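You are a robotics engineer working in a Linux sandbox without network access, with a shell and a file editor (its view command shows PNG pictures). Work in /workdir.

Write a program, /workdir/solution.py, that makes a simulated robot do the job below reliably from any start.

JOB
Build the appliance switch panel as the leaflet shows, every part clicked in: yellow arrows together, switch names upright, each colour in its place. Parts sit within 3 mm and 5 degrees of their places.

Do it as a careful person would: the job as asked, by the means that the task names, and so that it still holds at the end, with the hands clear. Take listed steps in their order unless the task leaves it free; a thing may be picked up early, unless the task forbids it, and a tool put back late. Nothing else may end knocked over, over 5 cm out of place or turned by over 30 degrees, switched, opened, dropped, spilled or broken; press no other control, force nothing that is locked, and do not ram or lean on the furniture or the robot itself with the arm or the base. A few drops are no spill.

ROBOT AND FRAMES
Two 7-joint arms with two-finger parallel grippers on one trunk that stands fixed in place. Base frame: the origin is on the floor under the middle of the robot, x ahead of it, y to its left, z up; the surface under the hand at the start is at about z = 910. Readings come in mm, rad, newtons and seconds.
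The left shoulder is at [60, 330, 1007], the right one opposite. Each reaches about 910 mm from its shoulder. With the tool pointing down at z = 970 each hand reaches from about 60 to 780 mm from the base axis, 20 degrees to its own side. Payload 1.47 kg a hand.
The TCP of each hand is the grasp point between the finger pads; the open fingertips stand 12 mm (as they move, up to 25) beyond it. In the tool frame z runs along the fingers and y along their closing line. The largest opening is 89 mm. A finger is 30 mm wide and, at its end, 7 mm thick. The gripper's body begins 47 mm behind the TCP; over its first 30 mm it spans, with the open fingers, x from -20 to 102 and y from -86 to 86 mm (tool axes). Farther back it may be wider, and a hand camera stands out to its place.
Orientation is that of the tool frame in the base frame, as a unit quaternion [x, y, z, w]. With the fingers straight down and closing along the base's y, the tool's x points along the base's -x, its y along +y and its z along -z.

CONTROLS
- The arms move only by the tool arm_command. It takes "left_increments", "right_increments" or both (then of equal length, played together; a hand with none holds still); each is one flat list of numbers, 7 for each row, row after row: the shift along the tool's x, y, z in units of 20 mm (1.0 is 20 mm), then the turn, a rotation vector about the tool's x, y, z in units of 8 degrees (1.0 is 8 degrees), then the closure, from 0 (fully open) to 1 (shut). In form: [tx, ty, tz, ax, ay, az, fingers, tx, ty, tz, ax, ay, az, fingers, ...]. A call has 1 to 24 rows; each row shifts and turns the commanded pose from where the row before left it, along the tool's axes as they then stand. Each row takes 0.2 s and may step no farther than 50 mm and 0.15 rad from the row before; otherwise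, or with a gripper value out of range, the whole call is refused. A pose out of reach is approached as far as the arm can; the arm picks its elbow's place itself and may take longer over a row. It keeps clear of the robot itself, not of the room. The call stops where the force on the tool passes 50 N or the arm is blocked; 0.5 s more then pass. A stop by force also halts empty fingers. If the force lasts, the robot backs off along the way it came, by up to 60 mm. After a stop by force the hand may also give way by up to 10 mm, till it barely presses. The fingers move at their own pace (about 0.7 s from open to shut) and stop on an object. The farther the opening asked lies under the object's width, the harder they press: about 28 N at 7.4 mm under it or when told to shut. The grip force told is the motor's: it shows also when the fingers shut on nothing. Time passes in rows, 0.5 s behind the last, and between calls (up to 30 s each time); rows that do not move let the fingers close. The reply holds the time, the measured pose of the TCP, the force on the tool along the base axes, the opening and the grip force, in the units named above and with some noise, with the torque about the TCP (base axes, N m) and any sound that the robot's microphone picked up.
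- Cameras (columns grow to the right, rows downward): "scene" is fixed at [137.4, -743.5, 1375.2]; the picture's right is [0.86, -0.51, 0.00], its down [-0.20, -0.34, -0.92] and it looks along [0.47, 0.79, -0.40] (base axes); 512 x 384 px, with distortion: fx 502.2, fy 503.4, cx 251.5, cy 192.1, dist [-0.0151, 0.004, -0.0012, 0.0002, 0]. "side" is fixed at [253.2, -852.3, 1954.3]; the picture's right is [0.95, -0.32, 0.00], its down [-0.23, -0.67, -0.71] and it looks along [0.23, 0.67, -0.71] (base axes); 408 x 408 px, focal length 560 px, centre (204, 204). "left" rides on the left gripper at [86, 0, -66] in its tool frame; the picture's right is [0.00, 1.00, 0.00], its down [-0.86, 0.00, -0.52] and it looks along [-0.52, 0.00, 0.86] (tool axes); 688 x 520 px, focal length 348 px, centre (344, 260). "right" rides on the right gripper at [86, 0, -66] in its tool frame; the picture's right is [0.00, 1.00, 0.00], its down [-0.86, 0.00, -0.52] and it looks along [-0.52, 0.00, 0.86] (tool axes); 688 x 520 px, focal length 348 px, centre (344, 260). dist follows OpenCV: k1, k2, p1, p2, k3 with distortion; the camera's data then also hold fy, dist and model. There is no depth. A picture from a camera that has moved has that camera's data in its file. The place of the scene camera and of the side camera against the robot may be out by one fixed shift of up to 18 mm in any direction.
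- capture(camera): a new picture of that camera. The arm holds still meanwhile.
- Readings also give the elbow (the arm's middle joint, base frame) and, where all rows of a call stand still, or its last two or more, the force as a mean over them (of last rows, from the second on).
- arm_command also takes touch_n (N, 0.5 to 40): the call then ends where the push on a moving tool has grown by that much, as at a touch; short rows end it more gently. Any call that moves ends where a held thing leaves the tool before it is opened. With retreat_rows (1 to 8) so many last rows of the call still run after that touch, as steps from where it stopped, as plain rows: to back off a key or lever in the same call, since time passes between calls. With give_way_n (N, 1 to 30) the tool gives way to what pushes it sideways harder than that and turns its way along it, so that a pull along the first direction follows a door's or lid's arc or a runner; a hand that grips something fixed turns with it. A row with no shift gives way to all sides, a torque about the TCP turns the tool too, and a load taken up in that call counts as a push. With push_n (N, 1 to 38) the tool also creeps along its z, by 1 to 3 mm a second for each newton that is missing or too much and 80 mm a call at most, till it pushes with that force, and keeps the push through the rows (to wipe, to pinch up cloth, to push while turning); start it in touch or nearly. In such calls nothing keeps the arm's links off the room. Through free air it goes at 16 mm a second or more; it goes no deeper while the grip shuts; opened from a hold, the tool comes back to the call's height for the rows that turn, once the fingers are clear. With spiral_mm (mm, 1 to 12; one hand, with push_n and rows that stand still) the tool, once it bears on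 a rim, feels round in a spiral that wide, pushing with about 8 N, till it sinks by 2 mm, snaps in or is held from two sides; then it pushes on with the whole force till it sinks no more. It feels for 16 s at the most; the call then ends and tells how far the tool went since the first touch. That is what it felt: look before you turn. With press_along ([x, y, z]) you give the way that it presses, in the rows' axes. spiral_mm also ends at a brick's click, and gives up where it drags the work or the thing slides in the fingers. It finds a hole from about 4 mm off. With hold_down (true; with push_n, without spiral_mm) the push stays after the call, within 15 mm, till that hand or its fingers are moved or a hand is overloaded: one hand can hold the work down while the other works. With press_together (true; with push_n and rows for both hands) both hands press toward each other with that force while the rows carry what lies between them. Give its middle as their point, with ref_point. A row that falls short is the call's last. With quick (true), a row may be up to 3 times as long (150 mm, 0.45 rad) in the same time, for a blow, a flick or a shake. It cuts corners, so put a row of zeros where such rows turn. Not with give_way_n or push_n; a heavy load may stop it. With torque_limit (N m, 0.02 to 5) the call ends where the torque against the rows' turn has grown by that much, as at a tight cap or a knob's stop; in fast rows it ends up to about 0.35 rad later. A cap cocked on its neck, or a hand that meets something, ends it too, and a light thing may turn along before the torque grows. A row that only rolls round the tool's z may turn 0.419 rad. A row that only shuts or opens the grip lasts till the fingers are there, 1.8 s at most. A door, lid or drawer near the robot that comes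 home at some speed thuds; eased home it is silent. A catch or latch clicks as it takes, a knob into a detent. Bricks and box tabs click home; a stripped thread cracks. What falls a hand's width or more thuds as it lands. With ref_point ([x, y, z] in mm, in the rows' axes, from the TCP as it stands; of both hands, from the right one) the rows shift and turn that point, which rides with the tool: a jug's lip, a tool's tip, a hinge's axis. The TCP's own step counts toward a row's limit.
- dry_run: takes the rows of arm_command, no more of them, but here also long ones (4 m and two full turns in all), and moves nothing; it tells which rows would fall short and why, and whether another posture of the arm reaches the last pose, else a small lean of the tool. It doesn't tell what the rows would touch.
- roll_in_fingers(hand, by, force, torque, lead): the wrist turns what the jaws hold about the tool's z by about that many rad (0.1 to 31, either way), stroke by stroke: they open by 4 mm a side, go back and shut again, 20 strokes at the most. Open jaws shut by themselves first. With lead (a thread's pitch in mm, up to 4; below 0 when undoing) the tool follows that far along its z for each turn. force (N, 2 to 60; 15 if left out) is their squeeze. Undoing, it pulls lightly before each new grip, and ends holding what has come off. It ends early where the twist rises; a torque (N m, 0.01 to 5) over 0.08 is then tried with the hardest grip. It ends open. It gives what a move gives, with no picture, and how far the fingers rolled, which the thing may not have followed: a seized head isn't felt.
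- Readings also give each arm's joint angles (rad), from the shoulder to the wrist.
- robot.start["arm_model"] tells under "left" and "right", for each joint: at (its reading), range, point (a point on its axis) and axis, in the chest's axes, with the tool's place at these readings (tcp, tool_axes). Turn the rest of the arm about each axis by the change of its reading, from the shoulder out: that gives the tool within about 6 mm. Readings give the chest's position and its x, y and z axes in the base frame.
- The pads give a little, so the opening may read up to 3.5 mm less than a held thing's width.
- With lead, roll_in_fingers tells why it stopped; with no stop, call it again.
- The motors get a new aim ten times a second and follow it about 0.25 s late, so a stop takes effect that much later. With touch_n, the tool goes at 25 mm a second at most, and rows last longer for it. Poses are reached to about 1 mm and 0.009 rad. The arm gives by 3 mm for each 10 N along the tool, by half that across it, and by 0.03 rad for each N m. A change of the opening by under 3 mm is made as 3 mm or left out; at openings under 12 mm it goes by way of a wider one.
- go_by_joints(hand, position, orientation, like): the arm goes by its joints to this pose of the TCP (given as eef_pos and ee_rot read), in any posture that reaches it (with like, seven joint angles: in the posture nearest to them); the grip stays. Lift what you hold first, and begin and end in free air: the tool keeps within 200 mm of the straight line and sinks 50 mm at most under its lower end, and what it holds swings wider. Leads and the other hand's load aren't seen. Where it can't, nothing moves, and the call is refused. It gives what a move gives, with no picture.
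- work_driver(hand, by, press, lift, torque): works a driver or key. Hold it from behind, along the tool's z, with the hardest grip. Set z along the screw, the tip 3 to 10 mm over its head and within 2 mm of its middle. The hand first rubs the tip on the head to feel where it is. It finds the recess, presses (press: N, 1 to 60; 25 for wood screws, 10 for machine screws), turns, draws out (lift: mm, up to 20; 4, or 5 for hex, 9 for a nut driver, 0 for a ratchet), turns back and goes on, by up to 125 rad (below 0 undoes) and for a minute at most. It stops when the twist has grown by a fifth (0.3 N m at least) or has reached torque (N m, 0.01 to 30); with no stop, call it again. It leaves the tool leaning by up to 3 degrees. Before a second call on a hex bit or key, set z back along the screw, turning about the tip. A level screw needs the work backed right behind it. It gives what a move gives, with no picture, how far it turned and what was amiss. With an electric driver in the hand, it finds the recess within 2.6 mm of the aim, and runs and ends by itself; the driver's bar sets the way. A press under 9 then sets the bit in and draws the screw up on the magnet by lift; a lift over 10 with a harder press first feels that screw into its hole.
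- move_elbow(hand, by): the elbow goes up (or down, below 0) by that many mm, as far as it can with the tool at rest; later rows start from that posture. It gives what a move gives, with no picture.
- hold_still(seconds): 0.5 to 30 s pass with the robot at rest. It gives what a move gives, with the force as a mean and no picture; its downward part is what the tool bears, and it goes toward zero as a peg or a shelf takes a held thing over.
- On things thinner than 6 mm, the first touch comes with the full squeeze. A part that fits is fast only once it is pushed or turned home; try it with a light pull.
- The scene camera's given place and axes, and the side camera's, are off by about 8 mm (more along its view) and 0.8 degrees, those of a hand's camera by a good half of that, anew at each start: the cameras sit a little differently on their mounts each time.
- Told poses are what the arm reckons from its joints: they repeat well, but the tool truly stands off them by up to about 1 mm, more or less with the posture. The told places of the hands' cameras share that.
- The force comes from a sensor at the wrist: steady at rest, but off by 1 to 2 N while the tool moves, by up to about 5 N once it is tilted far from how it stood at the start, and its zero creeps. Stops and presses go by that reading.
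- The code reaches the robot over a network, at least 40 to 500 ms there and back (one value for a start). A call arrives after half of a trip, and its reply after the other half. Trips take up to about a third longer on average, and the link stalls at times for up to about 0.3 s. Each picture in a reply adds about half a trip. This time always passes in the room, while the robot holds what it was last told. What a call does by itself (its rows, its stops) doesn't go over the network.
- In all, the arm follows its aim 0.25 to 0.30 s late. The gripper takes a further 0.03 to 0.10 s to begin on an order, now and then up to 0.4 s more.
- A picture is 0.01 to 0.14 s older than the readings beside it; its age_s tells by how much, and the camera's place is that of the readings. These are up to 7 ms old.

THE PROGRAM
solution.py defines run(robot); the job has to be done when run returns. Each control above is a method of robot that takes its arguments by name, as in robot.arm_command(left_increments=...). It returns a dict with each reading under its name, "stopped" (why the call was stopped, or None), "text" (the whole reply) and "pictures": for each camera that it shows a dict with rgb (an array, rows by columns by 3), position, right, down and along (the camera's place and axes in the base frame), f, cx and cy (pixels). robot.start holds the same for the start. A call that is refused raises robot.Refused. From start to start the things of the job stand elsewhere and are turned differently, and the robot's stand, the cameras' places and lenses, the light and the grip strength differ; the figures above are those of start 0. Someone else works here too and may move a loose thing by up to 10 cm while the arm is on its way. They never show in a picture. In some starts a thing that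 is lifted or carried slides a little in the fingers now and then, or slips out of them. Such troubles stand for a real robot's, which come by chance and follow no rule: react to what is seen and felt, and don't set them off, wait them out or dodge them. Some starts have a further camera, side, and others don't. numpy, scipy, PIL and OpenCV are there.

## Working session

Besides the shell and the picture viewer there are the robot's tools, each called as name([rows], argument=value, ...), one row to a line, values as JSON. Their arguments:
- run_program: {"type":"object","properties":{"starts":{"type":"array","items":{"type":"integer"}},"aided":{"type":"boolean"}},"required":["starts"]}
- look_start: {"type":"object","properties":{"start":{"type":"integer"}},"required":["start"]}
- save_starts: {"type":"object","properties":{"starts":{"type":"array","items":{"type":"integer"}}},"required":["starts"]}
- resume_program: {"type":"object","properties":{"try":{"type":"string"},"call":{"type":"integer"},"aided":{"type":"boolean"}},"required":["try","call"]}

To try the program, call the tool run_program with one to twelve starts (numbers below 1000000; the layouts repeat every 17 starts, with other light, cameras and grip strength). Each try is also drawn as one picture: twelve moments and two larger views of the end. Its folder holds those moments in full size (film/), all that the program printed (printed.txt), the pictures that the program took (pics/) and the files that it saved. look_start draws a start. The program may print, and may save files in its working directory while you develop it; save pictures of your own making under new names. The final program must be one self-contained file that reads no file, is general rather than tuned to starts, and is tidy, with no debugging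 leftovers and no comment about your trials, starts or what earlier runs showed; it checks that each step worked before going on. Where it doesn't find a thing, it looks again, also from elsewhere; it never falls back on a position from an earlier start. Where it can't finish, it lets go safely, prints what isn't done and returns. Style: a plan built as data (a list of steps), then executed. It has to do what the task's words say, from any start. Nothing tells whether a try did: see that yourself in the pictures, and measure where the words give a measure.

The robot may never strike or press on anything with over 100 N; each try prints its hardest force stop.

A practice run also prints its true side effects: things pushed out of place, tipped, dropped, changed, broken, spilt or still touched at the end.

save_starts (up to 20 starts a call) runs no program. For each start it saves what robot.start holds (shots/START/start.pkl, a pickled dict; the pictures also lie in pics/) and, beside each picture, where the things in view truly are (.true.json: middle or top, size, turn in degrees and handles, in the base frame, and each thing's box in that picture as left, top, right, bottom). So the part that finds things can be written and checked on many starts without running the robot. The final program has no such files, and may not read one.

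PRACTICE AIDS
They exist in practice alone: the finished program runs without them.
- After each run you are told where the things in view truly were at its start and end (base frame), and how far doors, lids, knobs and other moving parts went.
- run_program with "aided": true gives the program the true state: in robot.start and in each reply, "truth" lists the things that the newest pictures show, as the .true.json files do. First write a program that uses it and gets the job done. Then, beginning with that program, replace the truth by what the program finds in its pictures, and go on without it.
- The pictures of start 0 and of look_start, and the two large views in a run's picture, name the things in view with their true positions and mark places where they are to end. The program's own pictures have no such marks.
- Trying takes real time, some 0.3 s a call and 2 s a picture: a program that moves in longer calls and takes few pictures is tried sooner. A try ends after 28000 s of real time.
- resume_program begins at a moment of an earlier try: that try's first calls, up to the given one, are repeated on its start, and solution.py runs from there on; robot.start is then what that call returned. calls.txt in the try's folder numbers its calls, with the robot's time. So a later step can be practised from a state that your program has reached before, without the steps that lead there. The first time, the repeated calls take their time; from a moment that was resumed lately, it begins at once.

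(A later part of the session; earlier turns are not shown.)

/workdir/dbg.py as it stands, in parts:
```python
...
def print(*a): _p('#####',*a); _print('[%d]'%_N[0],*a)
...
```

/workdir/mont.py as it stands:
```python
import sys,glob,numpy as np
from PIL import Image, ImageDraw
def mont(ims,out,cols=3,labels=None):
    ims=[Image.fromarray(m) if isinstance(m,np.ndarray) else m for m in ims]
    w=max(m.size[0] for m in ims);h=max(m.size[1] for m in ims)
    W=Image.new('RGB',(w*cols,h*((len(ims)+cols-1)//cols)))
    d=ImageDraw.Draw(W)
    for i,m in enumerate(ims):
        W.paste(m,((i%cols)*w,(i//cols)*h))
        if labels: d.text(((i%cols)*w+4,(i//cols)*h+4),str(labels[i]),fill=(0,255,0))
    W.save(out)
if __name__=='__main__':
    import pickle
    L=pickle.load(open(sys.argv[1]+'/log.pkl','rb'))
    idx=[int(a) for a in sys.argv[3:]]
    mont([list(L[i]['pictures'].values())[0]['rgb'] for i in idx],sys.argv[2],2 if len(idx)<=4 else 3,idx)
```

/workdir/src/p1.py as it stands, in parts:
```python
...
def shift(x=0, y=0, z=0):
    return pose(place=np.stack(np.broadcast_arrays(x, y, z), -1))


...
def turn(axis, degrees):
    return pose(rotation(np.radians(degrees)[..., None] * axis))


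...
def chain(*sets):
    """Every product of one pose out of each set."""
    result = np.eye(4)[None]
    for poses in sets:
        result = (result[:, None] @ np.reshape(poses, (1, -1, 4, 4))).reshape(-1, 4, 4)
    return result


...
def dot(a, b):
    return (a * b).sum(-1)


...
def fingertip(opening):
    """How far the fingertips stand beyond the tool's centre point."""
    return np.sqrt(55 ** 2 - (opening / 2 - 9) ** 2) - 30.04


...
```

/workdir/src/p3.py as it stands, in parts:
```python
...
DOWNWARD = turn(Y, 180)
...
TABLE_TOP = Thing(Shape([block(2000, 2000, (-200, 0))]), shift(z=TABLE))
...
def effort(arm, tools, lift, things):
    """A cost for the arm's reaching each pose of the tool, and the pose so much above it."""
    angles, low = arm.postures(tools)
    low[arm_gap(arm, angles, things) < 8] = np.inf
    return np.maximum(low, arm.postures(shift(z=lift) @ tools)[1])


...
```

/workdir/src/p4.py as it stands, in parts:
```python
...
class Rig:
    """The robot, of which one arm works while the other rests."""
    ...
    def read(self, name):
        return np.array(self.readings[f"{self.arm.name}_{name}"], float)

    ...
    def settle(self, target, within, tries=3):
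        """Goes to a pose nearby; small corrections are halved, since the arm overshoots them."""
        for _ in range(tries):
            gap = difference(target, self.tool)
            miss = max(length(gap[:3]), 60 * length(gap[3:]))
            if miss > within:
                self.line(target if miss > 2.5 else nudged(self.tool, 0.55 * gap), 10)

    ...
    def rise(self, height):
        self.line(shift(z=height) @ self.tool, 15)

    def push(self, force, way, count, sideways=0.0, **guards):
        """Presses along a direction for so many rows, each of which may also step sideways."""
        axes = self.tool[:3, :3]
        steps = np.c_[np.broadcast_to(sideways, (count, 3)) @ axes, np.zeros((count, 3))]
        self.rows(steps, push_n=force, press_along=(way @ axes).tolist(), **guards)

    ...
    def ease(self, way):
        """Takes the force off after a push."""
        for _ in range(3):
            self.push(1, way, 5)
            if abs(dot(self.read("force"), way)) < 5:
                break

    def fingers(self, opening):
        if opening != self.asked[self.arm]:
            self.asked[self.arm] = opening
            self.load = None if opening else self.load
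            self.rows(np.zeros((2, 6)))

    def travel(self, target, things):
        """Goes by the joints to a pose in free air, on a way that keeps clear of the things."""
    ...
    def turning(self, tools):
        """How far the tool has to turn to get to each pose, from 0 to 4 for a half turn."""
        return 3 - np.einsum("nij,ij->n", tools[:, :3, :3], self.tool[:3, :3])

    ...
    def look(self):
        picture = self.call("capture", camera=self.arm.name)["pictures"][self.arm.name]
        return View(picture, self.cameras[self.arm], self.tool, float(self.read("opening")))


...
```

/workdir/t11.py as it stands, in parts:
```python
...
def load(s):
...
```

```bash
cd /workdir && grep -v PIC runs/019_start35/dbg.txt | grep -v ' go_ ' | sed -n 176,290p | cut -c1-190
```

```text
 602     c280 l arm 4  [ 303.2 -173.4  989.8] F [ 1.4 -0.5 -0.4] o 38.1   
 602 set_down blue switch
 610   hold [-6.3  0.1  8.4 -0.1 11.8  0. ] agr 0.95 TRUE blue switch module d[-3.2 -5.3 -5.9] tilt 12/4 yaw 60.0/60.0
 612     c285 l arm 3  [327.6 180.3 974.3] F [-0.6  0.3 -1.2] o 38.1   
 616     c286 l arm 9 {'touch_n': 2.5} [326.9 180.9 956.9] F [-0.9  0.1 -0.9] o 38.1 left hand): the force on the tool changed by as much as was asked; the c  
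 617     c287 l arm 2  [326.9 180.8 956.9] F [-1.   0.3 -1.2] o 52.0   
 618     c288 l arm 4  [ 326.1  181.1 1002.2] F [-1.2 -0.1 -1.3] o 52.0   
 619 inspect blue switch
 624     c293 l arm 2  [342.7 124.  983.2] F [ 1.3 -0.8 -0.2] o 88.7   
 625   -> blue switch True [320.6 170.4 927.8] z [0.0, -0.01, 1.0] agr [96.2 88.7] TRUE blue switch module d[-0.4  0.3 -0.2] tilt 0/0 yaw 62.4/62.0
 625 next_move blue switch blue switch
 625   MOVE blue switch HOME right cost 1.0 w 38/50  tilt -6 -> -6 [ 634.5  -65.3 1015.1]
 625 pick blue switch
 628     c296 r arm 2  [ 279.5 -480.3 1229.5] F [0.  0.3 0.6] o 50.0   
 633   align pick [ 0.2 -0.2  0.4 -0.7  0.2 -0.8] agr 1.00 TRUE blue switch module d[-0.3 -0.1  0.2] tilt 0/0 yaw 61.7/62.0
 634     c300 r arm 2  [321.9 171.8 997.8] F [-0.5  0.2  0.8] o 50.0   
 636     c301 r arm 14 {'touch_n': 6} [322.4 172.2 962.5] F [-0.5  0.2  1.1] o 50.0   
 637     c302 r arm 2  [322.4 172.3 962.9] F [-0.5  0.3  1.2] o 38.1   
 639     c303 r arm 4  [ 321.8  172.3 1007.4] F [0.  0.6 0.5] o 38.1   
 639 insert blue switch blue switch
 645   hold [-0.7  0.2  2.7 -0.1  2.5  0. ] agr 1.00 TRUE blue switch module d[-0.7  0.8 -0.6] tilt 2/1 yaw -88.7/-89.0
 645   panel [-0.3  0.3 -0.4  0.   0.   0.1] agr 0.98 TRUE back box block d[-0.8  0.4  0.2] tilt 0/0 yaw -88.9/-89.0
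 647     c307 r arm 2  [ 633.8  -70.4 1075.1] F [-0.3  0.   0.6] o 38.1   
 648     c308 r arm 1  [ 635.2  -70.7 1075.9] F [-0.2 -0.5  0.6] o 38.1   
 649     c309 r arm 1  [ 634.5  -70.7 1074.9] F [-0.2  0.   0.5] o 38.1   
 656     c310 r arm 24 {'push_n': 5} [ 634.4  -69.8 1036.3] F [-0.3  0.3  2.5] o 38.1   
 659     c311 r arm 6 {'push_n': 8} [ 634.4  -69.7 1035.9] F [-1.7 -2.4  8.1] o 38.1   
 663     c312 r arm 5 {'push_n': 15} [ 634.4  -69.7 1035.8] F [-3.  -3.2 14.9] o 38.1   
 666     c313 r arm 5 {'push_n': 22} [ 634.6  -69.9 1035.3] F [-4.8 -4.4 21.7] o 38.1   
 669     c314 r arm 5 {'push_n': 28} [ 634.6  -69.8 1035.2] F [-6.9 -5.6 27.8] o 38.1   
 673     c315 r arm 5 {'push_n': 33} [ 634.6  -69.7 1035. ] F [-8.4 -6.5 32.2] o 38.1   
 677     c316 r arm 5 {'push_n': 1} [ 634.7  -69.3 1035.6] F [-0.5 -2.8  1.7] o 38.1   
 679     c317 r arm 2  [ 634.7  -68.  1035.6] F [-0.4 -0.1  0.7] o 45.2   
 680     c318 r arm 3  [ 634.2  -68.1 1065.1] F [-0.3 -0.1  0.6] o 45.2   
 680 press blue switch blue switch
 681     c319 r arm 2  [ 634.2  -68.1 1065.3] F [-0.3 -0.3  0.7] o 0.0   
 685     c321 r arm 12 {'touch_n': 5} [ 647.3  -69.3 1056.8] F [-0.3 -0.1  0.7] o 0.0   
 689     c322 r arm 14 {'push_n': 6} [ 647.2  -69.4 1042.1] F [-0.5 -1.4  5.6] o 0.0   
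 692     c323 r arm 5 {'push_n': 18} [ 647.2  -69.5 1041.6] F [-1.7 -1.4 17.8] o 0.0   
 695     c324 r arm 5 {'push_n': 27} [ 647.   -69.5 1041.4] F [-4.  -2.5 26.2] o 0.0   
 698     c325 r arm 5 {'push_n': 33} [ 646.9  -69.4 1041.3] F [-5.7 -3.3 33. ] o 0.0   
 701     c326 r arm 5 {'push_n': 38} [ 646.9  -69.4 1041.2] F [-6.7 -3.8 37.5] o 0.0   
 704     c327 r arm 5 {'push_n': 38} [ 647.   -69.3 1041.2] F [-6.7 -3.7 37.5] o 0.0   
 708     c328 r arm 6  [ 647.   -69.3 1041.2] F [-8.  -4.3 41. ] o 0.0   
 711     c329 r arm 5 {'push_n': 1} [ 647.5  -69.3 1042.1] F [-0.6 -1.2  3.9] o 0.0   
 713     c330 r arm 3  [ 647.3  -68.5 1075.2] F [-0.5  0.   0.6] o 0.0   
 713 inspect blue switch
 713   -> blue switch True [634.2 -65.  996.3] z [0.0, -0.0, 1.0] agr [] 
 713 ##### Setback: there is no place to look from.
 713 let_go
 714     c331 r arm 3  [ 646.3  -69.2 1113.5] F [-0.3 -0.1  0.6] o 0.0   
 716     c332 r arm 2  [ 646.1  -69.3 1113.6] F [-0.4 -0.2  0.6] o 88.7   
 801 interpret
 819   mounts [array([-1.1, -3.1, -3.4, -0.2,  0.6,  0.1]), array([-2.6, -3. , -8.4, -0.1,  0. ,  0.4])] spots 57
 819     [602.2 -66.5 967. ] -89 0.87 TRUE back box block d[0.2 0.4 0.5] tilt 0/0 yaw -89.1/-89.0
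 819    face plate [ 581.5 -281.3  937.2] 91 0.91 TRUE face plate d[ 0.5 -0.3 -0.8] tilt 0/0 yaw 91.3/-89.0
 819    fuse module [ 749.3 -198.6  931.8] -118 0.94 TRUE fuse module d[0.3 0.4 0.8] tilt 90/90 yaw -117.6/17.0
 819    fuse module [ 662.  -414.8  931.5] 146 0.94 TRUE fuse module d[-0.   0.2  0.5] tilt 90/90 yaw 145.9/-20.0
 819    fuse module [ 705.  -257.9  931.8] -140 0.96 TRUE fuse module d[-0.   0.1  0.8] tilt 90/90 yaw -140.1/-101.0
 819    black switch [764.4  36.4 927.8] 1 0.89 TRUE black switch module d[-0.5 -0.2  0.4] tilt 74/74 yaw 1.4/1.0
 819     [ 233.1 -292.   937.8] 3 0.31 TRUE fuse module d[-428.9  123.     6.8] tilt 98/90 yaw 3.3/-20.0
 819    red fuse carrier [610.7 377.6 916.4] -57 0.86 TRUE red fuse carrier d[-0.3  0.6 -0.6] tilt 75/81 yaw -56.6/121.0
 819    black fuse carrier [728.4 231.4 925.5] 160 0.89 TRUE black fuse carrier d[-0.6 -0.6 -0.5] tilt 86/90 yaw 159.7/-32.0
 819    black fuse carrier [229.1  17.6 916.6] -1 0.46 TRUE brown fuse carrier d[-389.9 -263.4  -14.4] tilt 41/0 yaw -1.2/169.0
 819     [616.1 -65.6 921.3] -89 0.92 
 819     [ 972.7  -43.7 1023.6] -87 0.83 
 819 inspect 
 840   ->  False [ 211.5 -304.8  921. ] z [1.0, 0.0, 0.05] agr [57.1 28.8] TRUE fuse module d[-450.5  110.2  -10. ] tilt 87/90 yaw 177.4/-20.0
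 840 ##### Setback: the part is not where it was.
 840 let_go
 842     c401 r arm 3  [ 266.5 -291.9 1045.9] F [-0.9  1.   0.4] o 88.7   
 919 interpret
 940   mounts [array([-1.1, -3.1, -3.4, -0.2,  0.6,  0.1]), array([-2.6, -3. , -8.4, -0.1,  0. ,  0.4])] spots 57
 940     [601.9 -66.6 967.1] -89 0.88 TRUE back box block d[-0.   0.4  0.6] tilt 0/0 yaw -89.1/-89.0
 940    face plate [ 581.4 -281.2  937.1] 91 0.91 TRUE face plate d[ 0.4 -0.2 -0.9] tilt 0/0 yaw 91.2/-89.0
 940    fuse module [ 749.4 -198.7  931.5] 19 0.95 TRUE fuse module d[0.4 0.3 0.5] tilt 90/90 yaw 18.5/17.0
 940    fuse module [ 662.  -415.   931.3] -39 0.94 TRUE fuse module d[-0.   0.   0.3] tilt 91/90 yaw -39.0/-20.0
 940    fuse module [ 704.9 -257.8  931.5] 62 0.95 TRUE fuse module d[-0.1  0.2  0.5] tilt 90/90 yaw 62.2/-101.0
 940    black switch [764.4  36.1 927.6] 1 0.90 TRUE black switch module d[-0.5 -0.5  0.2] tilt 74/74 yaw 1.0/1.0
 940     [ 228.4 -292.5  940.1] 93 0.41 TRUE fuse module d[-433.6  122.5    9.1] tilt 148/90 yaw 93.5/-20.0
 940    red fuse carrier [610.8 377.5 916.4] -56 0.83 TRUE red fuse carrier d[-0.2  0.5 -0.6] tilt 74/81 yaw -55.8/121.0
 940    black fuse carrier [728.4 231.6 925.6] -128 0.82 TRUE black fuse carrier d[-0.6 -0.4 -0.4] tilt 90/90 yaw -127.7/-32.0
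 940    black fuse carrier [ 227.3 -205.3  931.8] -73 0.52 TRUE brown fuse carrier d[-391.7 -486.3    0.8] tilt 105/0 yaw -73.5/169.0
 940     [616.1 -65.6 921.3] -89 0.96 
 940     [ 972.7  -43.7 1023.6] -87 0.86 
 940 inspect 
 958   ->  False [ 210.  -288.6  920.1] z [0.97, 0.22, 0.1] agr [44.  36.6] TRUE fuse module d[-452.   126.4  -10.9] tilt 84/90 yaw -90.5/-20.0
 958 ##### Setback: the part is not where it was.
 958 let_go
 960     c468 l arm 3  [ 256.5 -275.5 1048.7] F [-0.2 -0.7  0.2] o 88.7   
1046 interpret
1063   mounts [array([-1.1, -3.1, -3.4, -0.2,  0.6,  0.1]), array([-2.6, -3. , -8.4, -0.1,  0. ,  0.4])] spots 57
1063     [602.1 -66.5 966.9] -89 0.88 TRUE back box block d[0.1 0.5 0.4] tilt 0/0 yaw -89.1/-89.0
1063    face plate [ 581.5 -281.2  937. ] 91 0.92 TRUE face plate d[ 0.5 -0.2 -1. ] tilt 0/0 yaw 91.2/-89.0
1063    fuse module [ 662.  -414.8  931.7] -35 0.95 TRUE fuse module d[-0.   0.2  0.7] tilt 91/90 yaw -35.2/-20.0
1063    fuse module [ 749.6 -198.6  931.4] -20 0.95 TRUE fuse module d[0.6 0.4 0.4] tilt 90/90 yaw -20.1/17.0
1063    fuse module [ 704.8 -257.9  931.6] 37 0.96 TRUE fuse module d[-0.2  0.1  0.6] tilt 90/90 yaw 36.7/-101.0
1063    black switch [764.3  36.3 928. ] 1 0.91 TRUE black switch module d[-0.5 -0.2  0.6] tilt 74/74 yaw 0.9/1.0
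1063     [ 232.5 -198.2  937.6] 150 0.46 TRUE blue switch module d[-403.1 -134.1  -62.8] tilt 102/0 yaw 150.2/-89.0
1063    red fuse carrier [610.7 377.4 916.6] -57 0.86 TRUE red fuse carrier d[-0.3  0.4 -0.4] tilt 75/81 yaw -56.6/121.0
1063    black fuse carrier [728.5 231.5 925.6] -177 0.85 TRUE black fuse carrier d[-0.5 -0.5 -0.4] tilt 88/90 yaw -176.5/-32.0
1063     [616.1 -65.6 921.3] -89 0.93 
1063     [ 972.7  -43.7 1023.6] -87 0.81 
1063 inspect 
1085   ->  False [ 210.7 -193.2  919.6] z [1.0, 0.01, 0.08] agr [59.7 12.3] TRUE blue switch module d[-422.3 -127.2  -80.2] tilt 85/0 yaw -179.4/-89.0
1085 ##### Setback: the part is not where it was.
1085 let_go
1087     c537 r arm 3  [ 265.6 -198.  1046.3] F [-0.5  1.   0.4] o 88.7   
1186 interpret
1208   mounts [array([-1.1, -3.1, -3.4, -0.2,  0.6,  0.1]), array([-2.6, -3. , -8.4, -0.1,  0. ,  0.4])] spots 57
1208     [601.9 -66.5 967. ] -89 0.92 TRUE back box block d[-0.1  0.5  0.5] tilt 0/0 yaw -89.2/-89.0
1208    face plate [ 581.4 -281.2  937. ] 91 0.87 TRUE face plate d[ 0.4 -0.2 -1. ] tilt 0/0 yaw 91.2/-89.0
1208    fuse module [ 661.9 -415.   931.4] 44 0.94 TRUE fuse module d[-0.1  0.   0.4] tilt 90/90 yaw 44.3/-20.0
1208    fuse module [ 749.2 -198.4  931.7] -59 0.92 TRUE fuse module d[0.2 0.6 0.7] tilt 90/90 yaw -59.3/17.0
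1208     [ 704.9 -257.9  931.1] -0 0.92 TRUE fuse module d[-0.1  0.1  0.1] tilt 90/90 yaw -0.1/-101.0
```

```bash
cd /workdir && cat runs/019_start37/printed.txt; grep -v PIC runs/019_start37/dbg.txt | grep -v ' go_ ' | awk '/insert|press/{f=1} /clicked in|let_go|inspect/{if(f)print; f=0} f' | cut -c1-170
```

```text
[95] The grid frame is clicked in.
[146] The red switch is clicked in.
[263] Setback: the blue switch does not find its opening.
[375] The blue switch is clicked in.
[460] Setback: there is no place to look from.
[599] Setback: the black switch is not to be seen.
[689] Setback: the black switch is not to be seen.
[773] Setback: the black switch is not to be seen.
[864] Setback: the black switch is not to be seen.
[953] Setback: the black switch is not to be seen.
[1042] Setback: the black switch is not to be seen.
[1131] Setback: the black switch is not to be seen.
[1226] Setback: the black switch is not to be seen.
[1316] Setback: the black switch is not to be seen.
[1319] Not done: black switch, fuse module, fuse module, fuse module, face plate, brown fuse carrier, black fuse carrier, red fuse carrier.
calls [1319, 402] real 2590
 133 insert grid frame grid frame
 143   hold [ 0.   0.2 -0.   0.1 -0.5 -0.3] agr 1.00 TRUE grid frame d[-0.6  0.7  0.7] tilt 2/2 yaw -2.4/-2.0
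 143   panel [ 0.1  1.8 -0.  -0.  -0.  -0.1] agr 0.97 TRUE back box block d[-0.3  1.4  0.3] tilt 2/2 yaw -2.6/-3.0
 145     c84 l arm 2  [ 453.8   22.7 1019.8] F [ 0.4  0.  -1.1] o 32.9   
 146     c85 l arm 1  [ 454.2   23.6 1021. ] F [ 0.1 -0.4 -1.4] o 32.9   
 147     c86 l arm 1  [ 453.6   23.8 1021.7] F [ 0.  -0.6 -0.9] o 32.9   
 151     c87 l arm 10 {'push_n': 5} [ 453.7   23.6 1016.2] F [-0.4 -0.2  5. ] o 32.6   
 184     c88 l arm 2 {'push_n': 10, 'spiral_mm': 4} [ 455.5   22.4 1013. ] F [-0.1  0.2  8.2] o 32.9  ['the left tool went since the first touch: [1.7, -1.2, -3.5]'] 
 187     c89 l arm 6 {'push_n': 8} [ 455.5   22.4 1013. ] F [ 0.1 -0.2  5.3] o 32.9   
 190     c90 l arm 5 {'push_n': 15} [ 455.5   22.3 1012.9] F [-2.8  2.3 13.2] o 32.9   
 194     c91 l arm 5 {'push_n': 22} [ 455.7   22.1 1012.7] F [-4.6  5.2 19.1] o 32.9   
 197     c92 l arm 5 {'push_n': 28} [ 455.7   22.2 1011.4] F [-8.5  6.1 25.6] o 32.9  ['heard: snap'] 
 201     c93 l arm 5 {'push_n': 1} [ 456.    22.3 1011.4] F [ 2.9 -4.1 -1.2] o 32.9   
 204     c94 l arm 2  [ 456.    22.3 1011.5] F [ 0.2  0.2 -0.2] o 39.6   
 205     c95 l arm 3  [ 455.7   23.9 1041.1] F [-0.1 -0.1 -0.4] o 39.6   
 205 ##### The grid frame is clicked in.
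 268 insert red switch red switch
 273   hold [-1.5  0.2  1.4  0.1  1.1 -0.1] agr 1.00 TRUE red switch module d[ 0.4  0.1 -0.9] tilt 1/2 yaw -2.5/-3.0
 273   panel [ 2.6 -1.4 -0.1 -0.1 -0.   0.8] agr 0.99 TRUE back box block d[0.3 0.  0.2] tilt 2/2 yaw -1.8/-2.0
 274     c136 l arm 2  [ 430.4   55.5 1070.6] F [ 0.1  0.  -0.3] o 38.1   
 276     c137 l arm 1  [ 430.3   55.6 1070.5] F [ 0.1  0.  -0.4] o 38.1   
 285     c138 l arm 24 {'push_n': 5} [ 431.3   54.8 1029.7] F [-0.9  0.7  4.2] o 38.1   
 289     c139 l arm 6 {'push_n': 8} [ 430.8   55.1 1029.6] F [-0.1  1.   7.6] o 38.1   
 292     c140 l arm 5 {'push_n': 15} [ 431.3   54.9 1029.5] F [-1.9  2.9 14.6] o 38.1   
 294     c141 l arm 5 {'push_n': 22} [ 431.4   55.  1029.3] F [-2.4  3.2 21. ] o 38.1   
 297     c142 l arm 5 {'push_n': 28} [ 431.7   54.9 1029.1] F [-4.8  5.2 27.9] o 38.1   
 301     c143 l arm 5 {'push_n': 33} [ 431.3   55.1 1027.8] F [-6.5  8.  32.2] o 38.1  ['heard: snap'] 
 303     c144 l arm 5 {'push_n': 1} [ 431.3   55.  1027.9] F [ 3.6 -0.9  0.8] o 38.1   
 305     c145 l arm 2  [ 429.3   55.1 1026.8] F [ 0.1  0.  -0.2] o 44.8   
 305     c146 l arm 3  [ 429.7   54.9 1057.3] F [ 0.5 -0.1 -0.2] o 44.8   
 305 ##### The red switch is clicked in.
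 471 insert blue switch blue switch
 479   hold [-0.8  0.4  0.3 -0.2  0.5  0. ] agr 1.00 TRUE blue switch module d[0.3 0.1 0.5] tilt 1/2 yaw -2.0/-2.0
 479   panel [ 0.1 -0.6 -0.3 -0.  -0.   0. ] agr 0.95 TRUE back box block d[ 0.4 -0.6 -0.1] tilt 2/2 yaw -1.8/-2.0
 481     c238 l arm 2  [ 456.6   54.9 1069.6] F [-0.1 -0.5 -0.7] o 38.1   
 483     c239 l arm 1  [ 456.5   54.  1069.4] F [ 0.4 -0.5 -0.4] o 38.1   
 484     c240 l arm 1  [ 455.4   54.7 1069.6] F [-0.1 -0.2 -0.4] o 38.1   
 492     c241 l arm 24 {'push_n': 5} [ 456.5   54.7 1037.1] F [-1.4  1.1  4.6] o 38.1   
 496     c242 l arm 10 {'push_n': 5} [ 457.2   54.3 1037.1] F [-2.1  1.5  4.7] o 38.1   
 501     c243 l arm 10 {'push_n': 5} [ 456.5   54.1 1037.3] F [ 2.9 -0.4  4. ] o 38.1   
 504     c244 l arm 5 {'push_n': 1} [ 455.8   54.1 1037.6] F [ 3.1 -0.8  2.1] o 38.1   
 507     c245 l arm 5  [ 454.8   55.4 1084.4] F [ 0.  -0.7 -0.5] o 38.1   
 507   hold [-0.3 -0.1  0.2  0.   0.3 -0. ] agr 0.94 TRUE blue switch module d[ 0.8 -0.5 -0.6] tilt 1/2 yaw -2.0/-2.0
 507   panel [ 0.1 -0.2  0.2 -0.1  0.1  0.3] agr 0.97 TRUE back box block d[0.5 0.2 0.2] tilt 2/2 yaw -1.5/-2.0
 509     c247 l arm 2  [ 456.3   54.  1070. ] F [ 0.1  0.  -0.4] o 38.1   
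 510     c248 l arm 1  [ 456.4   53.9 1070.3] F [ 0.1 -0.1 -0.5] o 38.1   
 512     c249 l arm 1  [ 455.1   54.  1070. ] F [ 0.4 -0.2 -0.4] o 38.1   
 519     c250 l arm 24 {'push_n': 5} [ 456.6   54.  1037.3] F [-0.9  0.8  3.8] o 38.1   
 523     c251 l arm 10 {'push_n': 5} [ 456.8   54.1 1036.6] F [-3.   1.6  4.5] o 38.1   
 529     c252 l arm 10 {'push_n': 5} [ 456.4   54.4 1036.8] F [2.6 1.1 5.6] o 38.1   
 532     c253 l arm 5 {'push_n': 1} [ 455.7   54.2 1037.1] F [2.7 0.3 1.2] o 38.1   
 534     c254 l arm 5  [ 453.4   54.3 1085.8] F [ 0.  -0.4 -0.6] o 38.1   
 535   hold [-0.3  0.3  0.2 -0.1 -0.   0. ] agr 1.00 TRUE blue switch module d[-0.1 -0.4 -0.4] tilt 2/3 yaw -1.4/-1.0
 535   panel [ 0.1 -0.  -0.2  0.  -0.1 -0.3] agr 0.99 TRUE back box block d[ 0.5  0.1 -0.1] tilt 2/2 yaw -1.8/-2.0
 536     c256 l arm 2  [ 456.2   54.8 1070.1] F [-0.1 -0.3 -0.1] o 38.1   
 537     c257 l arm 1  [ 455.9   54.4 1070.3] F [-0.1 -0.5  0. ] o 38.1   
 538     c258 l arm 1  [ 455.5   53.6 1069.9] F [ 0.2 -0.1 -0.3] o 38.1   
 548     c259 l arm 24 {'push_n': 5} [ 456.5   53.8 1037.2] F [0.  0.2 4.1] o 38.1   
 552     c260 l arm 10 {'push_n': 5} [ 456.7   53.8 1036.8] F [-2.4  0.9  5.1] o 38.1   
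 557     c261 l arm 10 {'push_n': 5} [ 455.8   53.9 1037.1] F [ 2.7 -1.1  4.3] o 38.1   
 560     c262 l arm 5 {'push_n': 1} [ 455.4   54.2 1037.2] F [ 2.8 -0.7  1.1] o 38.1   
 562     c263 l arm 5  [ 453.8   53.1 1085.8] F [-0.1 -0.4 -0.3] o 38.1   
 562 ##### Setback: the blue switch does not find its opening.
 562 let_go
 684 insert blue switch blue switch
 690   hold [-0.1  0.5  0.5 -0.3 -0.1  0.1] agr 0.94 TRUE blue switch module d[ 0.1 -0.7  0.8] tilt 2/2 yaw -1.7/-1.0
 690   panel [ 0.1  0.2 -0.2 -0.1 -0.1 -0. ] agr 0.98 TRUE back box block d[ 0.3 -0.   0.1] tilt 2/2 yaw -1.6/-2.0
 692     c356 l arm 2  [ 457.6   54.1 1069.3] F [ 0.3 -0.4  0.1] o 38.1   
 693     c357 l arm 1  [ 457.6   54.  1069.4] F [ 0.3 -0.4  0. ] o 38.1   
 693     c358 l arm 1  [ 456.4   53.4 1070.6] F [ 0.2 -0.6 -0.3] o 38.1   
 700     c359 l arm 24 {'push_n': 5} [ 457.1   53.6 1037.3] F [-0.3 -0.1  4.3] o 38.1   
 704     c360 l arm 10 {'push_n': 5} [ 457.3   53.6 1037.1] F [-2.3  0.4  4.7] o 38.1   
 708     c361 l arm 10 {'push_n': 5} [ 457.1   53.6 1037.2] F [ 1.3 -0.4  5.3] o 38.1   
 710     c362 l arm 5 {'push_n': 1} [ 456.5   53.6 1038.2] F [ 2.9 -1.4  0.5] o 38.1   
 713     c363 l arm 5  [ 455.3   53.6 1085.8] F [ 0.  -0.3 -0.6] o 38.1   
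 713   hold [-0.1 -0.1  0.3  0.   0.3  0. ] agr 1.00 TRUE blue switch module d[ 0.1 -0.1 -0.5] tilt 1/2 yaw -1.7/-2.0
 713   panel [-0.2 -0.1 -0.1  0.1 -0.  -0.3] agr 0.96 TRUE back box block d[ 0.1 -0.1 -0.1] tilt 2/2 yaw -1.9/-2.0
 715     c365 l arm 2  [ 457.2   54.1 1070.1] F [ 0.1 -0.5 -0.3] o 38.1   
 716     c366 l arm 1  [ 457.2   53.9 1070.2] F [ 0.1 -0.6 -0.2] o 38.1   
 722     c367 l arm 24 {'push_n': 5} [ 458.6   54.  1037.1] F [-0.7  0.9  4.9] o 38.1   
 726     c368 l arm 10 {'push_n': 5} [ 458.9   53.6 1037.1] F [-1.7  0.7  3.1] o 38.1   
 730     c369 l arm 10 {'push_n': 5} [ 457.8   53.7 1032.1] F [ 3.5 -0.9  2.4] o 38.1   
 734     c370 l arm 6 {'push_n': 8} [ 458.1   54.1 1030.7] F [ 4.9 -0.7  7.3] o 38.1   
 737     c371 l arm 5 {'push_n': 15} [ 458.5   54.  1030.4] F [ 4.5  1.  14.6] o 38.1   
 741     c372 l arm 5 {'push_n': 22} [ 458.5   53.7 1029.8] F [ 4.3  1.8 20.3] o 38.1  ['heard: snap'] 
 744     c373 l arm 5 {'push_n': 1} [ 457.2   53.6 1030.1] F [ 5.9 -1.1  0. ] o 38.1   
 748     c374 l arm 2  [ 457.4   53.7 1030. ] F [ 0.  -0.6  0.1] o 44.8   
 749     c375 l arm 3  [ 454.5   53.9 1059.3] F [ 0.5 -0.3 -0.1] o 44.8   
 749 ##### The blue switch is clicked in.
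 808 insert black switch black switch
 812   hold [ 1.6 -0.1  0.   0.   0.8 -0. ] agr 0.97 TRUE black switch module d[1.  0.  1.1] tilt 2/2 yaw -1.8/-2.0
 812   panel [ 0.2 -0.3  0.1  0.1  0.   0.1] agr 0.92 TRUE back box block d[ 0.3 -0.3  0.1] tilt 2/2 yaw -1.8/-2.0
 814     c419 r arm 2  [ 480.3   53.3 1070.2] F [ 0.2 -0.1  0. ] o 38.1   
 814     c420 r arm 1  [ 480.1   52.4 1070.1] F [ 0.1 -0.2  0. ] o 38.1   
 823     c421 r arm 24 {'push_n': 5} [ 480.9   53.4 1036.8] F [-0.6 -1.1  4.7] o 38.1   
 827     c422 r arm 10 {'push_n': 5} [ 481.2   53.4 1036.8] F [-1.6  0.3  3.8] o 38.1   
 831     c423 r arm 10 {'push_n': 5} [ 480.7   53.3 1036.9] F [2.6 0.2 4.1] o 38.1   
 835     c424 r arm 5 {'push_n': 1} [ 480.6   53.3 1037. ] F [3.1 0.6 1.3] o 38.1   
 837     c425 r arm 5  [ 478.2   52.  1085.4] F [ 0.3 -0.1 -0.2] o 38.1   
 838   hold [-1.7  0.3  1.4 -0.2  1.8  0. ] agr 1.00 TRUE black switch module d[ 0.2 -0.1 -0.5] tilt 3/0 yaw -2.0/-2.0
 838   panel [-0.2 -0.2  0.1  0.  -0.   0. ] agr 0.95 TRUE back box block d[ 1.1 -0.5  0.2] tilt 2/2 yaw -1.8/-2.0
 839     c427 r arm 2  [ 482.2   52.8 1072.2] F [-0.3 -0.3 -0.3] o 38.1   
 840     c428 r arm 1  [ 482.7   52.6 1072.1] F [ 0.2 -0.3 -0.2] o 38.1   
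 841     c429 r arm 1  [ 481.3   53.7 1071.8] F [ 0.2 -0.3 -0.2] o 38.1   
 849     c430 r arm 24 {'push_n': 5} [ 482.6   53.5 1036.9] F [-0.1 -0.4  4.4] o 38.1   
 853     c431 r arm 10 {'push_n': 5} [ 482.9   53.6 1036.9] F [-1.7 -0.7  4.7] o 38.1   
 857     c432 r arm 10 {'push_n': 5} [ 482.5   53.5 1037. ] F [ 1.6 -0.1  4.3] o 38.1   
 860     c433 r arm 5 {'push_n': 1} [ 482.3   53.3 1037.2] F [2.5 0.5 1.5] o 38.1   
 863     c434 r arm 6  [ 480.1   53.  1086.5] F [-0.2 -0.2 -0.4] o 38.1   
 863   hold [-0.9  0.1  1.2 -0.  -0.5 -0. ] agr 1.00 TRUE black switch module d[-0.9 -0.2 -1.7] tilt 1/1 yaw -1.2/-1.0
 863   panel [ 0.1  0.   0.1  0.   0.  -0.1] agr 0.92 TRUE back box block d[ 1.1 -0.4  0.3] tilt 2/2 yaw -1.9/-2.0
 865     c436 r arm 2  [ 483.8   52.3 1073.4] F [ 0.1 -0.2 -0.1] o 38.1   
 866     c437 r arm 1  [ 483.6   52.5 1073.3] F [ 0.1 -0.2 -0.1] o 38.1   
 867     c438 r arm 1  [ 482.5   52.5 1073.1] F [-0.2 -0.3  0. ] o 38.1   
 874     c439 r arm 24 {'push_n': 5} [ 483.    53.2 1037.7] F [-3.5 -0.1  1.7] o 38.1   
 879     c440 r arm 10 {'push_n': 5} [ 483.3   52.8 1036.7] F [-5.8 -2.1  4.8] o 38.1   
 882     c441 r arm 6 {'push_n': 8} [ 483.5   53.  1036.2] F [-6.8 -2.7  7.4] o 38.1   
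 885     c442 r arm 5 {'push_n': 15} [ 483.4   52.9 1035.7] F [-6.8 -2.2 14. ] o 38.1   
 888     c443 r arm 5 {'push_n': 22} [ 483.6   52.6 1035.2] F [-8.7 -6.1 22.4] o 38.1   
 893     c444 r arm 5 {'push_n': 28} [ 483.9   52.7 1035. ] F [-10.4  -8.9  28.6] o 38.1   
 896     c445 r arm 5 {'push_n': 33} [ 484.1   52.9 1034.9] F [-11.6  -9.1  33.5] o 38.1   
 900     c446 r arm 5 {'push_n': 1} [ 484.1   53.2 1035.2] F [-2.7  1.   0. ] o 38.1   
 901     c447 r arm 2  [ 484.8   52.3 1035. ] F [-0.1 -0.3  0.4] o 45.1   
 902     c448 r arm 3  [ 485.1   52.4 1065. ] F [ 0.  -0.4  0.1] o 45.1   
 902 press black switch black switch
 903     c449 r arm 2  [ 484.9   52.9 1065.2] F [ 0.1 -0.2  0.2] o 0.0   
 906     c451 r arm 12 {'touch_n': 5} [ 483.3   64.6 1055. ] F [ 0.1 -0.3  0.1] o 0.0   
 910     c452 r arm 14 {'push_n': 6} [ 483.6   65.5 1039.7] F [-0.4  0.2  5.8] o 0.0   
 912     c453 r arm 5 {'push_n': 18} [ 484.4   66.6 1038.7] F [-2.  -1.  18.2] o 0.0   
 915     c454 r arm 5 {'push_n': 27} [ 484.4   66.6 1038.6] F [-3.9 -3.2 27.6] o 0.0   
 918     c455 r arm 5 {'push_n': 33} [ 484.4   66.6 1038.5] F [-5.2 -4.8 32.9] o 0.0   
 921     c456 r arm 5 {'push_n': 38} [ 484.5   66.7 1038.5] F [-6.5 -6.6 38.3] o 0.0   
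 924     c457 r arm 5 {'push_n': 38} [ 484.6   66.8 1038.5] F [-6.6 -6.4 38.4] o 0.0   
 926     c458 r arm 5  [ 484.7   66.9 1038.5] F [-7.3 -7.3 40.9] o 0.0   
 929     c459 r arm 5 {'push_n': 1} [ 484.    65.9 1039.5] F [0.1 1.  3.1] o 0.0   
 931     c460 r arm 3  [ 484.1   65.5 1072.2] F [ 0.2 -0.4  0. ] o 0.0   
 931 inspect black switch
```

```bash
cd /workdir && cat rl.py m.py; python3 - <<'E'
import pickle,numpy as np
for r in ('019_start35','019_start37','019_start38'):
    P,S=pickle.load(open(f'runs/{r}/pics.pkl','rb'))
    print(r,len(P))
    last={}
    for p in P:
        for t in p['truth']:
            if ('switch' in t['name'] or 'box' in t['name'] or 'frame' in t['name']) and t['centre'][2]>950:
                key=t['name']; val=(tuple(t['centre']),t['tilt'],t['yaw'])
                if last.get(key)!=val and ('box' in key or t['centre'][2]<1012): print('  ',p['n'],'c',p['call'],key,val)
                last[key]=val
    print(P[-1]['truth'][:1])
E
```

```text
import time,sys,pickle,glob,json
exec(''.join(open(f'src/p{i}.py').read() for i in(1,2,3,4)))
from PIL import Image
from mont import mont
np.set_printoptions(precision=1,suppress=True,linewidth=200)
class Run:
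    def __init__(s,n):
        s.d=glob.glob('runs/%03d_*'%n)[0]; s.pics,s.state=pickle.load(open(s.d+'/pics.pkl','rb'))[:2]
        s.cams={}
        for i,h in enumerate(('left','right')):
            c=s.cams[h]=Camera(); c.mount=s.state[0][0][i]; c.wood_tint,c.wood_light=s.state[0][1][i]
        s.files=[(np.array(json.load(open(f))['position']),f[:-5]+'.png') for f in sorted(glob.glob(s.d+'/pics/*.json')) if 'true' not in f and ('left' in f or 'right' in f)]
    def view(s,n):
        p=s.pics[n]; T=p['told']; c=[(abs(i-n-2),f) for i,(q,f) in enumerate(s.files) if length(q-T[:3,3])<0.06]; f=min(c)[1]
        v=View(dict(rgb=np.array(Image.open(f).convert('RGB')),position=T[:3,3],right=T[:3,0],down=T[:3,1],along=T[:3,2],f=347.5,cx=344,cy=260),s.cams[p['hand']],p['tool'],p['opening']); v.truth=p['truth']; v.n=n; v.info=p; return v
def draw(v,things):
    im=v.rgb.copy()
    for t,col in zip(things,((0,255,0),(255,0,255),(0,200,255))*9):
        P=carry(t.pose,t.shape.points); ok=~v.hidden(P,things)
        for q in v.project(P)[ok]: cv2.circle(im,(int(q[0]*8),int(q[1]*8)),9,col,-1,cv2.LINE_AA,3)
    return im
import sys,glob
from PIL import Image
from mont import mont
d=glob.glob('runs/%03d_*'%int(sys.argv[1]))[0]
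fs=[sorted(glob.glob(d+'/ov_%03d*%s*.jpg'%(int(a.split('_')[0]),(a.split('_')+[''])[1])))[0] for a in sys.argv[2:]]
mont([Image.open(f) for f in fs],'v/m.png',2 if len(fs)<=4 else 3)
019_start35 365
   0 c 2 back box block ((601.0, -66.0, 961.0), 0, -89.0)
   26 c 87 grid frame ((601.0, -66.0, 1002.0), 0, -89.0)
   29 c 101 red switch module ((317.0, -159.0, 967.0), 92, 3.0)
   33 c 122 red switch module ((315.0, -160.0, 975.0), 1, 21.0)
   38 c 163 back box block ((602.0, -66.0, 961.0), 0, -89.0)
   38 c 163 grid frame ((602.0, -66.0, 1002.0), 0, -89.0)
   38 c 163 red switch module ((634.0, -40.0, 998.0), 0, -89.0)
   68 c 262 blue switch module ((313.0, -160.0, 968.0), 91, -167.0)
   72 c 284 blue switch module ((314.0, 158.0, 972.0), 4, 60.0)
   77 c 335 back box block ((602.0, -67.0, 961.0), 0, -89.0)
   77 c 335 grid frame ((602.0, -67.0, 1002.0), 0, -89.0)
   77 c 335 red switch module ((635.0, -41.0, 998.0), 0, -89.0)
   77 c 335 blue switch module ((635.0, -66.0, 1000.0), 0, -89.0)
[{'name': 'back box block', 'centre': [602.0, -67.0, 961.0], 'size': [200.0, 190.0, 85.0], 'yaw': -89.0, 'tilt': 0, 'foot_top_z': [919.0, 1004.0]}]
019_start37 402
   0 c 3 back box block ((456.0, 22.0, 960.0), 2, -3.0)
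   28 c 99 back box block ((458.0, 22.0, 960.0), 2, -2.0)
   28 c 99 grid frame ((457.0, 22.0, 1000.0), 2, -1.0)
   31 c 115 red switch module ((316.0, -199.0, 974.0), 1, 19.0)
   36 c 150 red switch module ((433.0, 55.0, 996.0), 2, -2.0)
   45 c 183 blue switch module ((316.0, -201.0, 967.0), 90, -71.0)
   49 c 211 blue switch module ((316.0, -200.0, 976.0), 1, 100.0)
   54 c 246 back box block ((458.0, 21.0, 960.0), 2, -2.0)
   54 c 246 grid frame ((457.0, 21.0, 1000.0), 2, -1.0)
   56 c 268 blue switch module ((315.0, -198.0, 976.0), 1, 101.0)
   87 c 380 grid frame ((456.0, 21.0, 1000.0), 2, -1.0)
   87 c 380 red switch module ((432.0, 55.0, 996.0), 2, -2.0)
   87 c 380 blue switch module ((457.0, 54.0, 997.0), 2, -2.0)
   90 c 393 black switch module ((315.0, 240.0, 975.0), 1, 60.0)
   95 c 426 back box block ((457.0, 21.0, 960.0), 2, -2.0)
   96 c 435 red switch module ((432.0, 54.0, 996.0), 2, -2.0)
   97 c 464 back box block ((459.0, 22.0, 960.0), 2, -2.0)
   97 c 464 grid frame ((458.0, 22.0, 1000.0), 2, -2.0)
   97 c 464 red switch module ((434.0, 56.0, 996.0), 2, -2.0)
   97 c 464 blue switch module ((459.0, 55.0, 997.0), 2, -2.0)
   97 c 464 black switch module ((484.0, 54.0, 999.0), 2, -2.0)
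[{'name': 'back box block', 'centre': [459.0, 22.0, 960.0], 'size': [200.0, 190.0, 85.0], 'yaw': -2.0, 'tilt': 2, 'foot_top_z': [915.0, 1006.0]}]
019_start38 380
   0 c 2 back box block ((536.0, 87.0, 961.0), 0, 1.0)
   26 c 86 back box block ((532.0, 82.0, 961.0), 0, 0.0)
   26 c 86 grid frame ((532.0, 82.0, 1002.0), 0, 0.0)
   37 c 141 red switch module ((313.0, -159.0, 974.0), 2, 59.0)
   42 c 174 back box block ((533.0, 82.0, 961.0), 0, 0.0)
   42 c 174 grid frame ((533.0, 82.0, 1002.0), 0, 0.0)
   42 c 174 red switch module ((508.0, 115.0, 998.0), 0, 0.0)
   47 c 203 back box block ((532.0, 82.0, 961.0), 0, 0.0)
   47 c 203 grid frame ((532.0, 82.0, 1002.0), 0, 0.0)
   47 c 203 red switch module ((507.0, 115.0, 998.0), 0, 0.0)
   48 c 219 blue switch module ((532.0, 115.0, 998.0), 0, 0.0)
   51 c 237 black switch module ((315.0, -160.0, 976.0), 1, 80.0)
   57 c 274 red switch module ((506.0, 115.0, 998.0), 0, 1.0)
   57 c 274 blue switch module ((531.0, 115.0, 998.0), 0, 0.0)
   58 c 285 back box block ((531.0, 82.0, 961.0), 0, 1.0)
   58 c 285 grid frame ((531.0, 82.0, 1002.0), 0, 0.0)
   58 c 285 black switch module ((315.0, -161.0, 975.0), 1, 80.0)
   88 c 381 back box block ((531.0, 83.0, 961.0), 0, 1.0)
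   88 c 381 grid frame ((531.0, 83.0, 1002.0), 0, 1.0)
   88 c 381 blue switch module ((531.0, 116.0, 998.0), 0, 0.0)
   90 c 401 black switch module ((316.0, -160.0, 975.0), 1, 80.0)
   120 c 496 back box block ((530.0, 83.0, 961.0), 0, 1.0)
   120 c 496 grid frame ((530.0, 83.0, 1002.0), 0, 1.0)
   120 c 496 red switch module ((504.0, 115.0, 998.0), 0, 1.0)
   120 c 496 blue switch module ((529.0, 116.0, 998.0), 0, 1.0)
   121 c 504 back box block ((529.0, 83.0, 961.0), 0, 1.0)
   121 c 504 grid frame ((529.0, 83.0, 1002.0), 0, 1.0)
   121 c 504 red switch module ((504.0, 115.0, 998.0), 0, 2.0)
   122 c 515 back box block ((529.0, 83.0, 961.0), 0, 2.0)
   122 c 515 grid frame ((529.0, 83.0, 1002.0), 0, 2.0)
   122 c 515 red switch module ((503.0, 115.0, 998.0), 0, 2.0)
   122 c 515 blue switch module ((528.0, 116.0, 998.0), 0, 1.0)
   122 c 515 black switch module ((316.0, -160.0, 973.0), 1, 80.0)
   152 c 611 back box block ((528.0, 83.0, 961.0), 0, 2.0)
   152 c 611 grid frame ((528.0, 83.0, 1002.0), 0, 2.0)
   152 c 611 red switch module ((502.0, 115.0, 998.0), 0, 2.0)
   152 c 611 blue switch module ((527.0, 116.0, 998.0), 0, 1.0)
   153 c 619 blue switch module ((527.0, 116.0, 998.0), 0, 2.0)
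   154 c 630 back box block ((527.0, 84.0, 961.0), 0, 2.0)
   154 c 630 grid frame ((527.0, 84.0, 1002.0), 0, 2.0)
   154 c 630 red switch module ((501.0, 116.0, 998.0), 0, 2.0)
   154 c 630 blue switch module ((526.0, 117.0, 998.0), 0, 2.0)
   154 c 630 black switch module ((315.0, -159.0, 975.0), 1, 81.0)
   184 c 726 red switch module ((501.0, 116.0, 998.0), 0, 3.0)
   185 c 735 back box block ((526.0, 84.0, 961.0), 0, 3.0)
   185 c 735 grid frame ((526.0, 84.0, 1002.0), 0, 3.0)
   185 c 735 red switch module ((500.0, 116.0, 998.0), 0, 3.0)
   185 c 735 blue switch module ((525.0, 117.0, 998.0), 0, 2.0)
   186 c 747 blue switch module ((524.0, 117.0, 998.0), 0, 2.0)
   186 c 747 black switch module ((315.0, -161.0, 976.0), 1, 81.0)
   216 c 843 red switch module ((499.0, 116.0, 998.0), 0, 3.0)
   218 c 861 back box block ((525.0, 84.0, 961.0), 0, 3.0)
   218 c 861 grid frame ((525.0, 84.0, 1002.0), 0, 3.0)
   218 c 861 blue switch module ((524.0, 117.0, 998.0), 0, 3.0)
   218 c 861 black switch module ((314.0, -163.0, 976.0), 1, 81.0)
   250 c 977 back box block ((525.0, 85.0, 961.0), 0, 3.0)
   250 c 977 grid frame ((525.0, 85.0, 1002.0), 0, 3.0)
   250 c 977 red switch module ((498.0, 116.0, 998.0), 0, 3.0)
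   250 c 977 blue switch module ((523.0, 117.0, 998.0), 0, 3.0)
   250 c 977 black switch module ((314.0, -164.0, 975.0), 1, 81.0)
   281 c 1081 blue switch module ((523.0, 118.0, 998.0), 0, 3.0)
   282 c 1091 back box block ((524.0, 85.0, 961.0), 0, 3.0)
   282 c 1091 grid frame ((524.0, 85.0, 1002.0), 0, 3.0)
   282 c 1091 red switch module ((498.0, 116.0, 998.0), 0, 4.0)
   282 c 1091 black switch module ((313.0, -164.0, 976.0), 2, 81.0)
   313 c 1195 back box block ((524.0, 85.0, 961.0), 0, 4.0)
   313 c 1195 grid frame ((524.0, 85.0, 1002.0), 0, 4.0)
   313 c 1195 red switch module ((497.0, 116.0, 998.0), 0, 4.0)
   313 c 1195 blue switch module ((522.0, 118.0, 998.0), 0, 3.0)
   314 c 1206 blue switch module ((521.0, 118.0, 998.0), 0, 3.0)
   314 c 1206 black switch module ((312.0, -167.0, 975.0), 1, 81.0)
   344 c 1304 back box block ((523.0, 85.0, 961.0), 0, 4.0)
   344 c 1304 grid frame ((523.0, 85.0, 1002.0), 0, 4.0)
   344 c 1304 red switch module ((496.0, 116.0, 998.0), 0, 4.0)
   344 c 1304 blue switch module ((521.0, 118.0, 998.0), 0, 4.0)
   346 c 1323 back box block ((522.0, 85.0, 961.0), 0, 4.0)
   346 c 1323 grid frame ((522.0, 85.0, 1002.0), 0, 4.0)
   346 c 1323 red switch module ((495.0, 116.0, 998.0), 0, 4.0)
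   346 c 1323 blue switch module ((520.0, 118.0, 998.0), 0, 4.0)
   346 c 1323 black switch module ((313.0, -168.0, 976.0), 2, 80.0)
   376 c 1417 back box block ((522.0, 86.0, 961.0), 0, 4.0)
   376 c 1417 grid frame ((522.0, 86.0, 1002.0), 0, 4.0)
   376 c 1417 red switch module ((495.0, 117.0, 998.0), 0, 5.0)
   376 c 1417 blue switch module ((519.0, 118.0, 998.0), 0, 4.0)
   377 c 1425 back box block ((520.0, 86.0, 961.0), 0, 5.0)
   377 c 1425 grid frame ((520.0, 86.0, 1002.0), 0, 5.0)
   377 c 1425 red switch module ((493.0, 117.0, 998.0), 0, 5.0)
   377 c 1425 blue switch module ((518.0, 119.0, 998.0), 0, 5.0)
   378 c 1437 back box block ((519.0, 86.0, 961.0), 0, 5.0)
   378 c 1437 grid frame ((519.0, 86.0, 1002.0), 0, 5.0)
   378 c 1437 red switch module ((491.0, 117.0, 998.0), 0, 5.0)
   378 c 1437 blue switch module ((516.0, 119.0, 998.0), 0, 5.0)
   378 c 1437 black switch module ((312.0, -170.0, 976.0), 2, 80.0)
[{'name': 'back box block', 'centre': [519.0, 86.0, 961.0], 'size': [200.0, 190.0, 85.0], 'yaw': 5.0, 'tilt': 0, 'foot_top_z': [919.0, 1004.0]}]
```

```bash
cd /workdir && ls runs/019_start35 | head -80; ls runs/019_start35/film; cat runs/019_start35/*.txt | grep -i -A25 "truly" | head -60
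```

```text
calls.txt
dbg.txt
film
film.png
ov_005_survey.jpg
ov_006_survey.jpg
ov_015_survey.jpg
ov_016_survey.jpg
ov_020_box.jpg
ov_021_box.jpg
ov_022_insp.jpg
ov_023_insp.jpg
ov_024_pick.jpg
ov_025_hold.jpg
ov_026_insp.jpg
ov_027_insp.jpg
ov_028_pick.jpg
ov_029_hold.jpg
ov_030_insp.jpg
ov_031_insp.jpg
ov_032_pick.jpg
ov_033_hold.jpg
ov_034_insp.jpg
ov_035_insp.jpg
ov_036_pick.jpg
ov_037_hold.jpg
ov_038_insp.jpg
ov_039_insp.jpg
ov_040_pick.jpg
ov_046_survey.jpg
ov_047_survey.jpg
ov_056_survey.jpg
ov_057_survey.jpg
ov_065_insp.jpg
ov_066_insp.jpg
ov_067_pick.jpg
ov_068_hold.jpg
ov_069_insp.jpg
ov_070_insp.jpg
ov_071_pick.jpg
ov_072_hold.jpg
ov_073_insp.jpg
ov_074_insp.jpg
ov_075_pick.jpg
ov_076_hold.jpg
ov_082_survey.jpg
ov_083_survey.jpg
ov_092_survey.jpg
ov_093_survey.jpg
ov_101_insp.jpg
ov_102_insp.jpg
ov_108_survey.jpg
ov_109_survey.jpg
ov_118_survey.jpg
ov_119_survey.jpg
ov_127_insp.jpg
ov_128_insp.jpg
ov_134_survey.jpg
ov_135_survey.jpg
ov_144_survey.jpg
ov_145_survey.jpg
ov_153_insp.jpg
ov_154_insp.jpg
ov_160_survey.jpg
ov_161_survey.jpg
ov_170_survey.jpg
ov_171_survey.jpg
ov_179_insp.jpg
ov_180_insp.jpg
ov_181_insp.jpg
ov_182_insp.jpg
ov_183_insp.jpg
ov_184_insp.jpg
ov_185_insp.jpg
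ov_186_insp.jpg
ov_195_survey.jpg
ov_196_survey.jpg
ov_205_survey.jpg
ov_206_survey.jpg
ov_214_insp.jpg
00_0s.png
01_55s.png
02_124s.png
03_204s.png
04_319s.png
05_509s.png
06_797s.png
07_989s.png
08_1224s.png
09_1511s.png
10_1864s.png
11_2236s.png
```

```bash
cd /workdir && sed -n 314,322p runs/019_start35/calls.txt | cut -c1-200; sed -n 445,451p runs/019_start37/calls.txt | cut -c1-200
cat > x1.py <<'E'

def run(robot):
    rig=Rig(robot); rig.asked[rig.arm]=45
    P=rig.tool[:3,3]
    if P[0]>600: box=shift(601.8,-66.5,1004)@turn(Z,-89); seat=(0,33,11)
    else: box=shift(458.6,21.8,1002.4)@turn(Z,-2)@turn(Y,-1.8); seat=(25,33,11)
    down=-box[:3,2]
    spot=box@shift(*seat)@shift(y=22.5)
    tools=chain(spot,turn(Z,[90,270]),DOWNWARD,shift(z=-fingertip(0)))
    c=effort(rig.arm,tools,45,[TABLE_TOP])+0.1*rig.turning(tools); print(c)
    tool=tools[c.argmin()]
    rig.fingers(0)
    rig.travel(shift(z=45)@tool,[TABLE_TOP])
    rig.look()
    rig.settle(shift(z=12)@tool,0.5)
    rig.push(6,down,12)
    print('height',dot(tool[:3,3]-rig.tool[:3,3],down))
    if P[0]>600:
        for f in (10,14,18,22,26,30,34,38,38):
            if rig.clicked: break
            F=rig.read('force'); lat=F-down*dot(F,down)
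            rig.push(f,down,5,lat/5/5)
    else:
        for f in (10,14,18,22,26,30,34,38,38):
            if rig.clicked: break
            rig.push(f,down,5,give_way_n=1.5)
    rig.ease(down); rig.rise(45); rig.fingers(89); rig.look()
E
cat src/p1.py src/p2.py src/p3.py src/p4.py x1.py dbg.py > solution.py
```

```text
314 595.9 s arm_command
315 597.9 s arm_command
316 599.8 s arm_command
317 601.4 s arm_command
318 602.9 s arm_command
319 604.7 s arm_command
320 606.9 s go_by_joints
321 610.3 s arm_command
322 614.0 s arm_command
445 753.2 s arm_command
446 754.9 s arm_command
447 756.1 s arm_command
448 757.4 s arm_command
449 758.9 s arm_command
450 759.8 s go_by_joints
451 762.9 s arm_command
```

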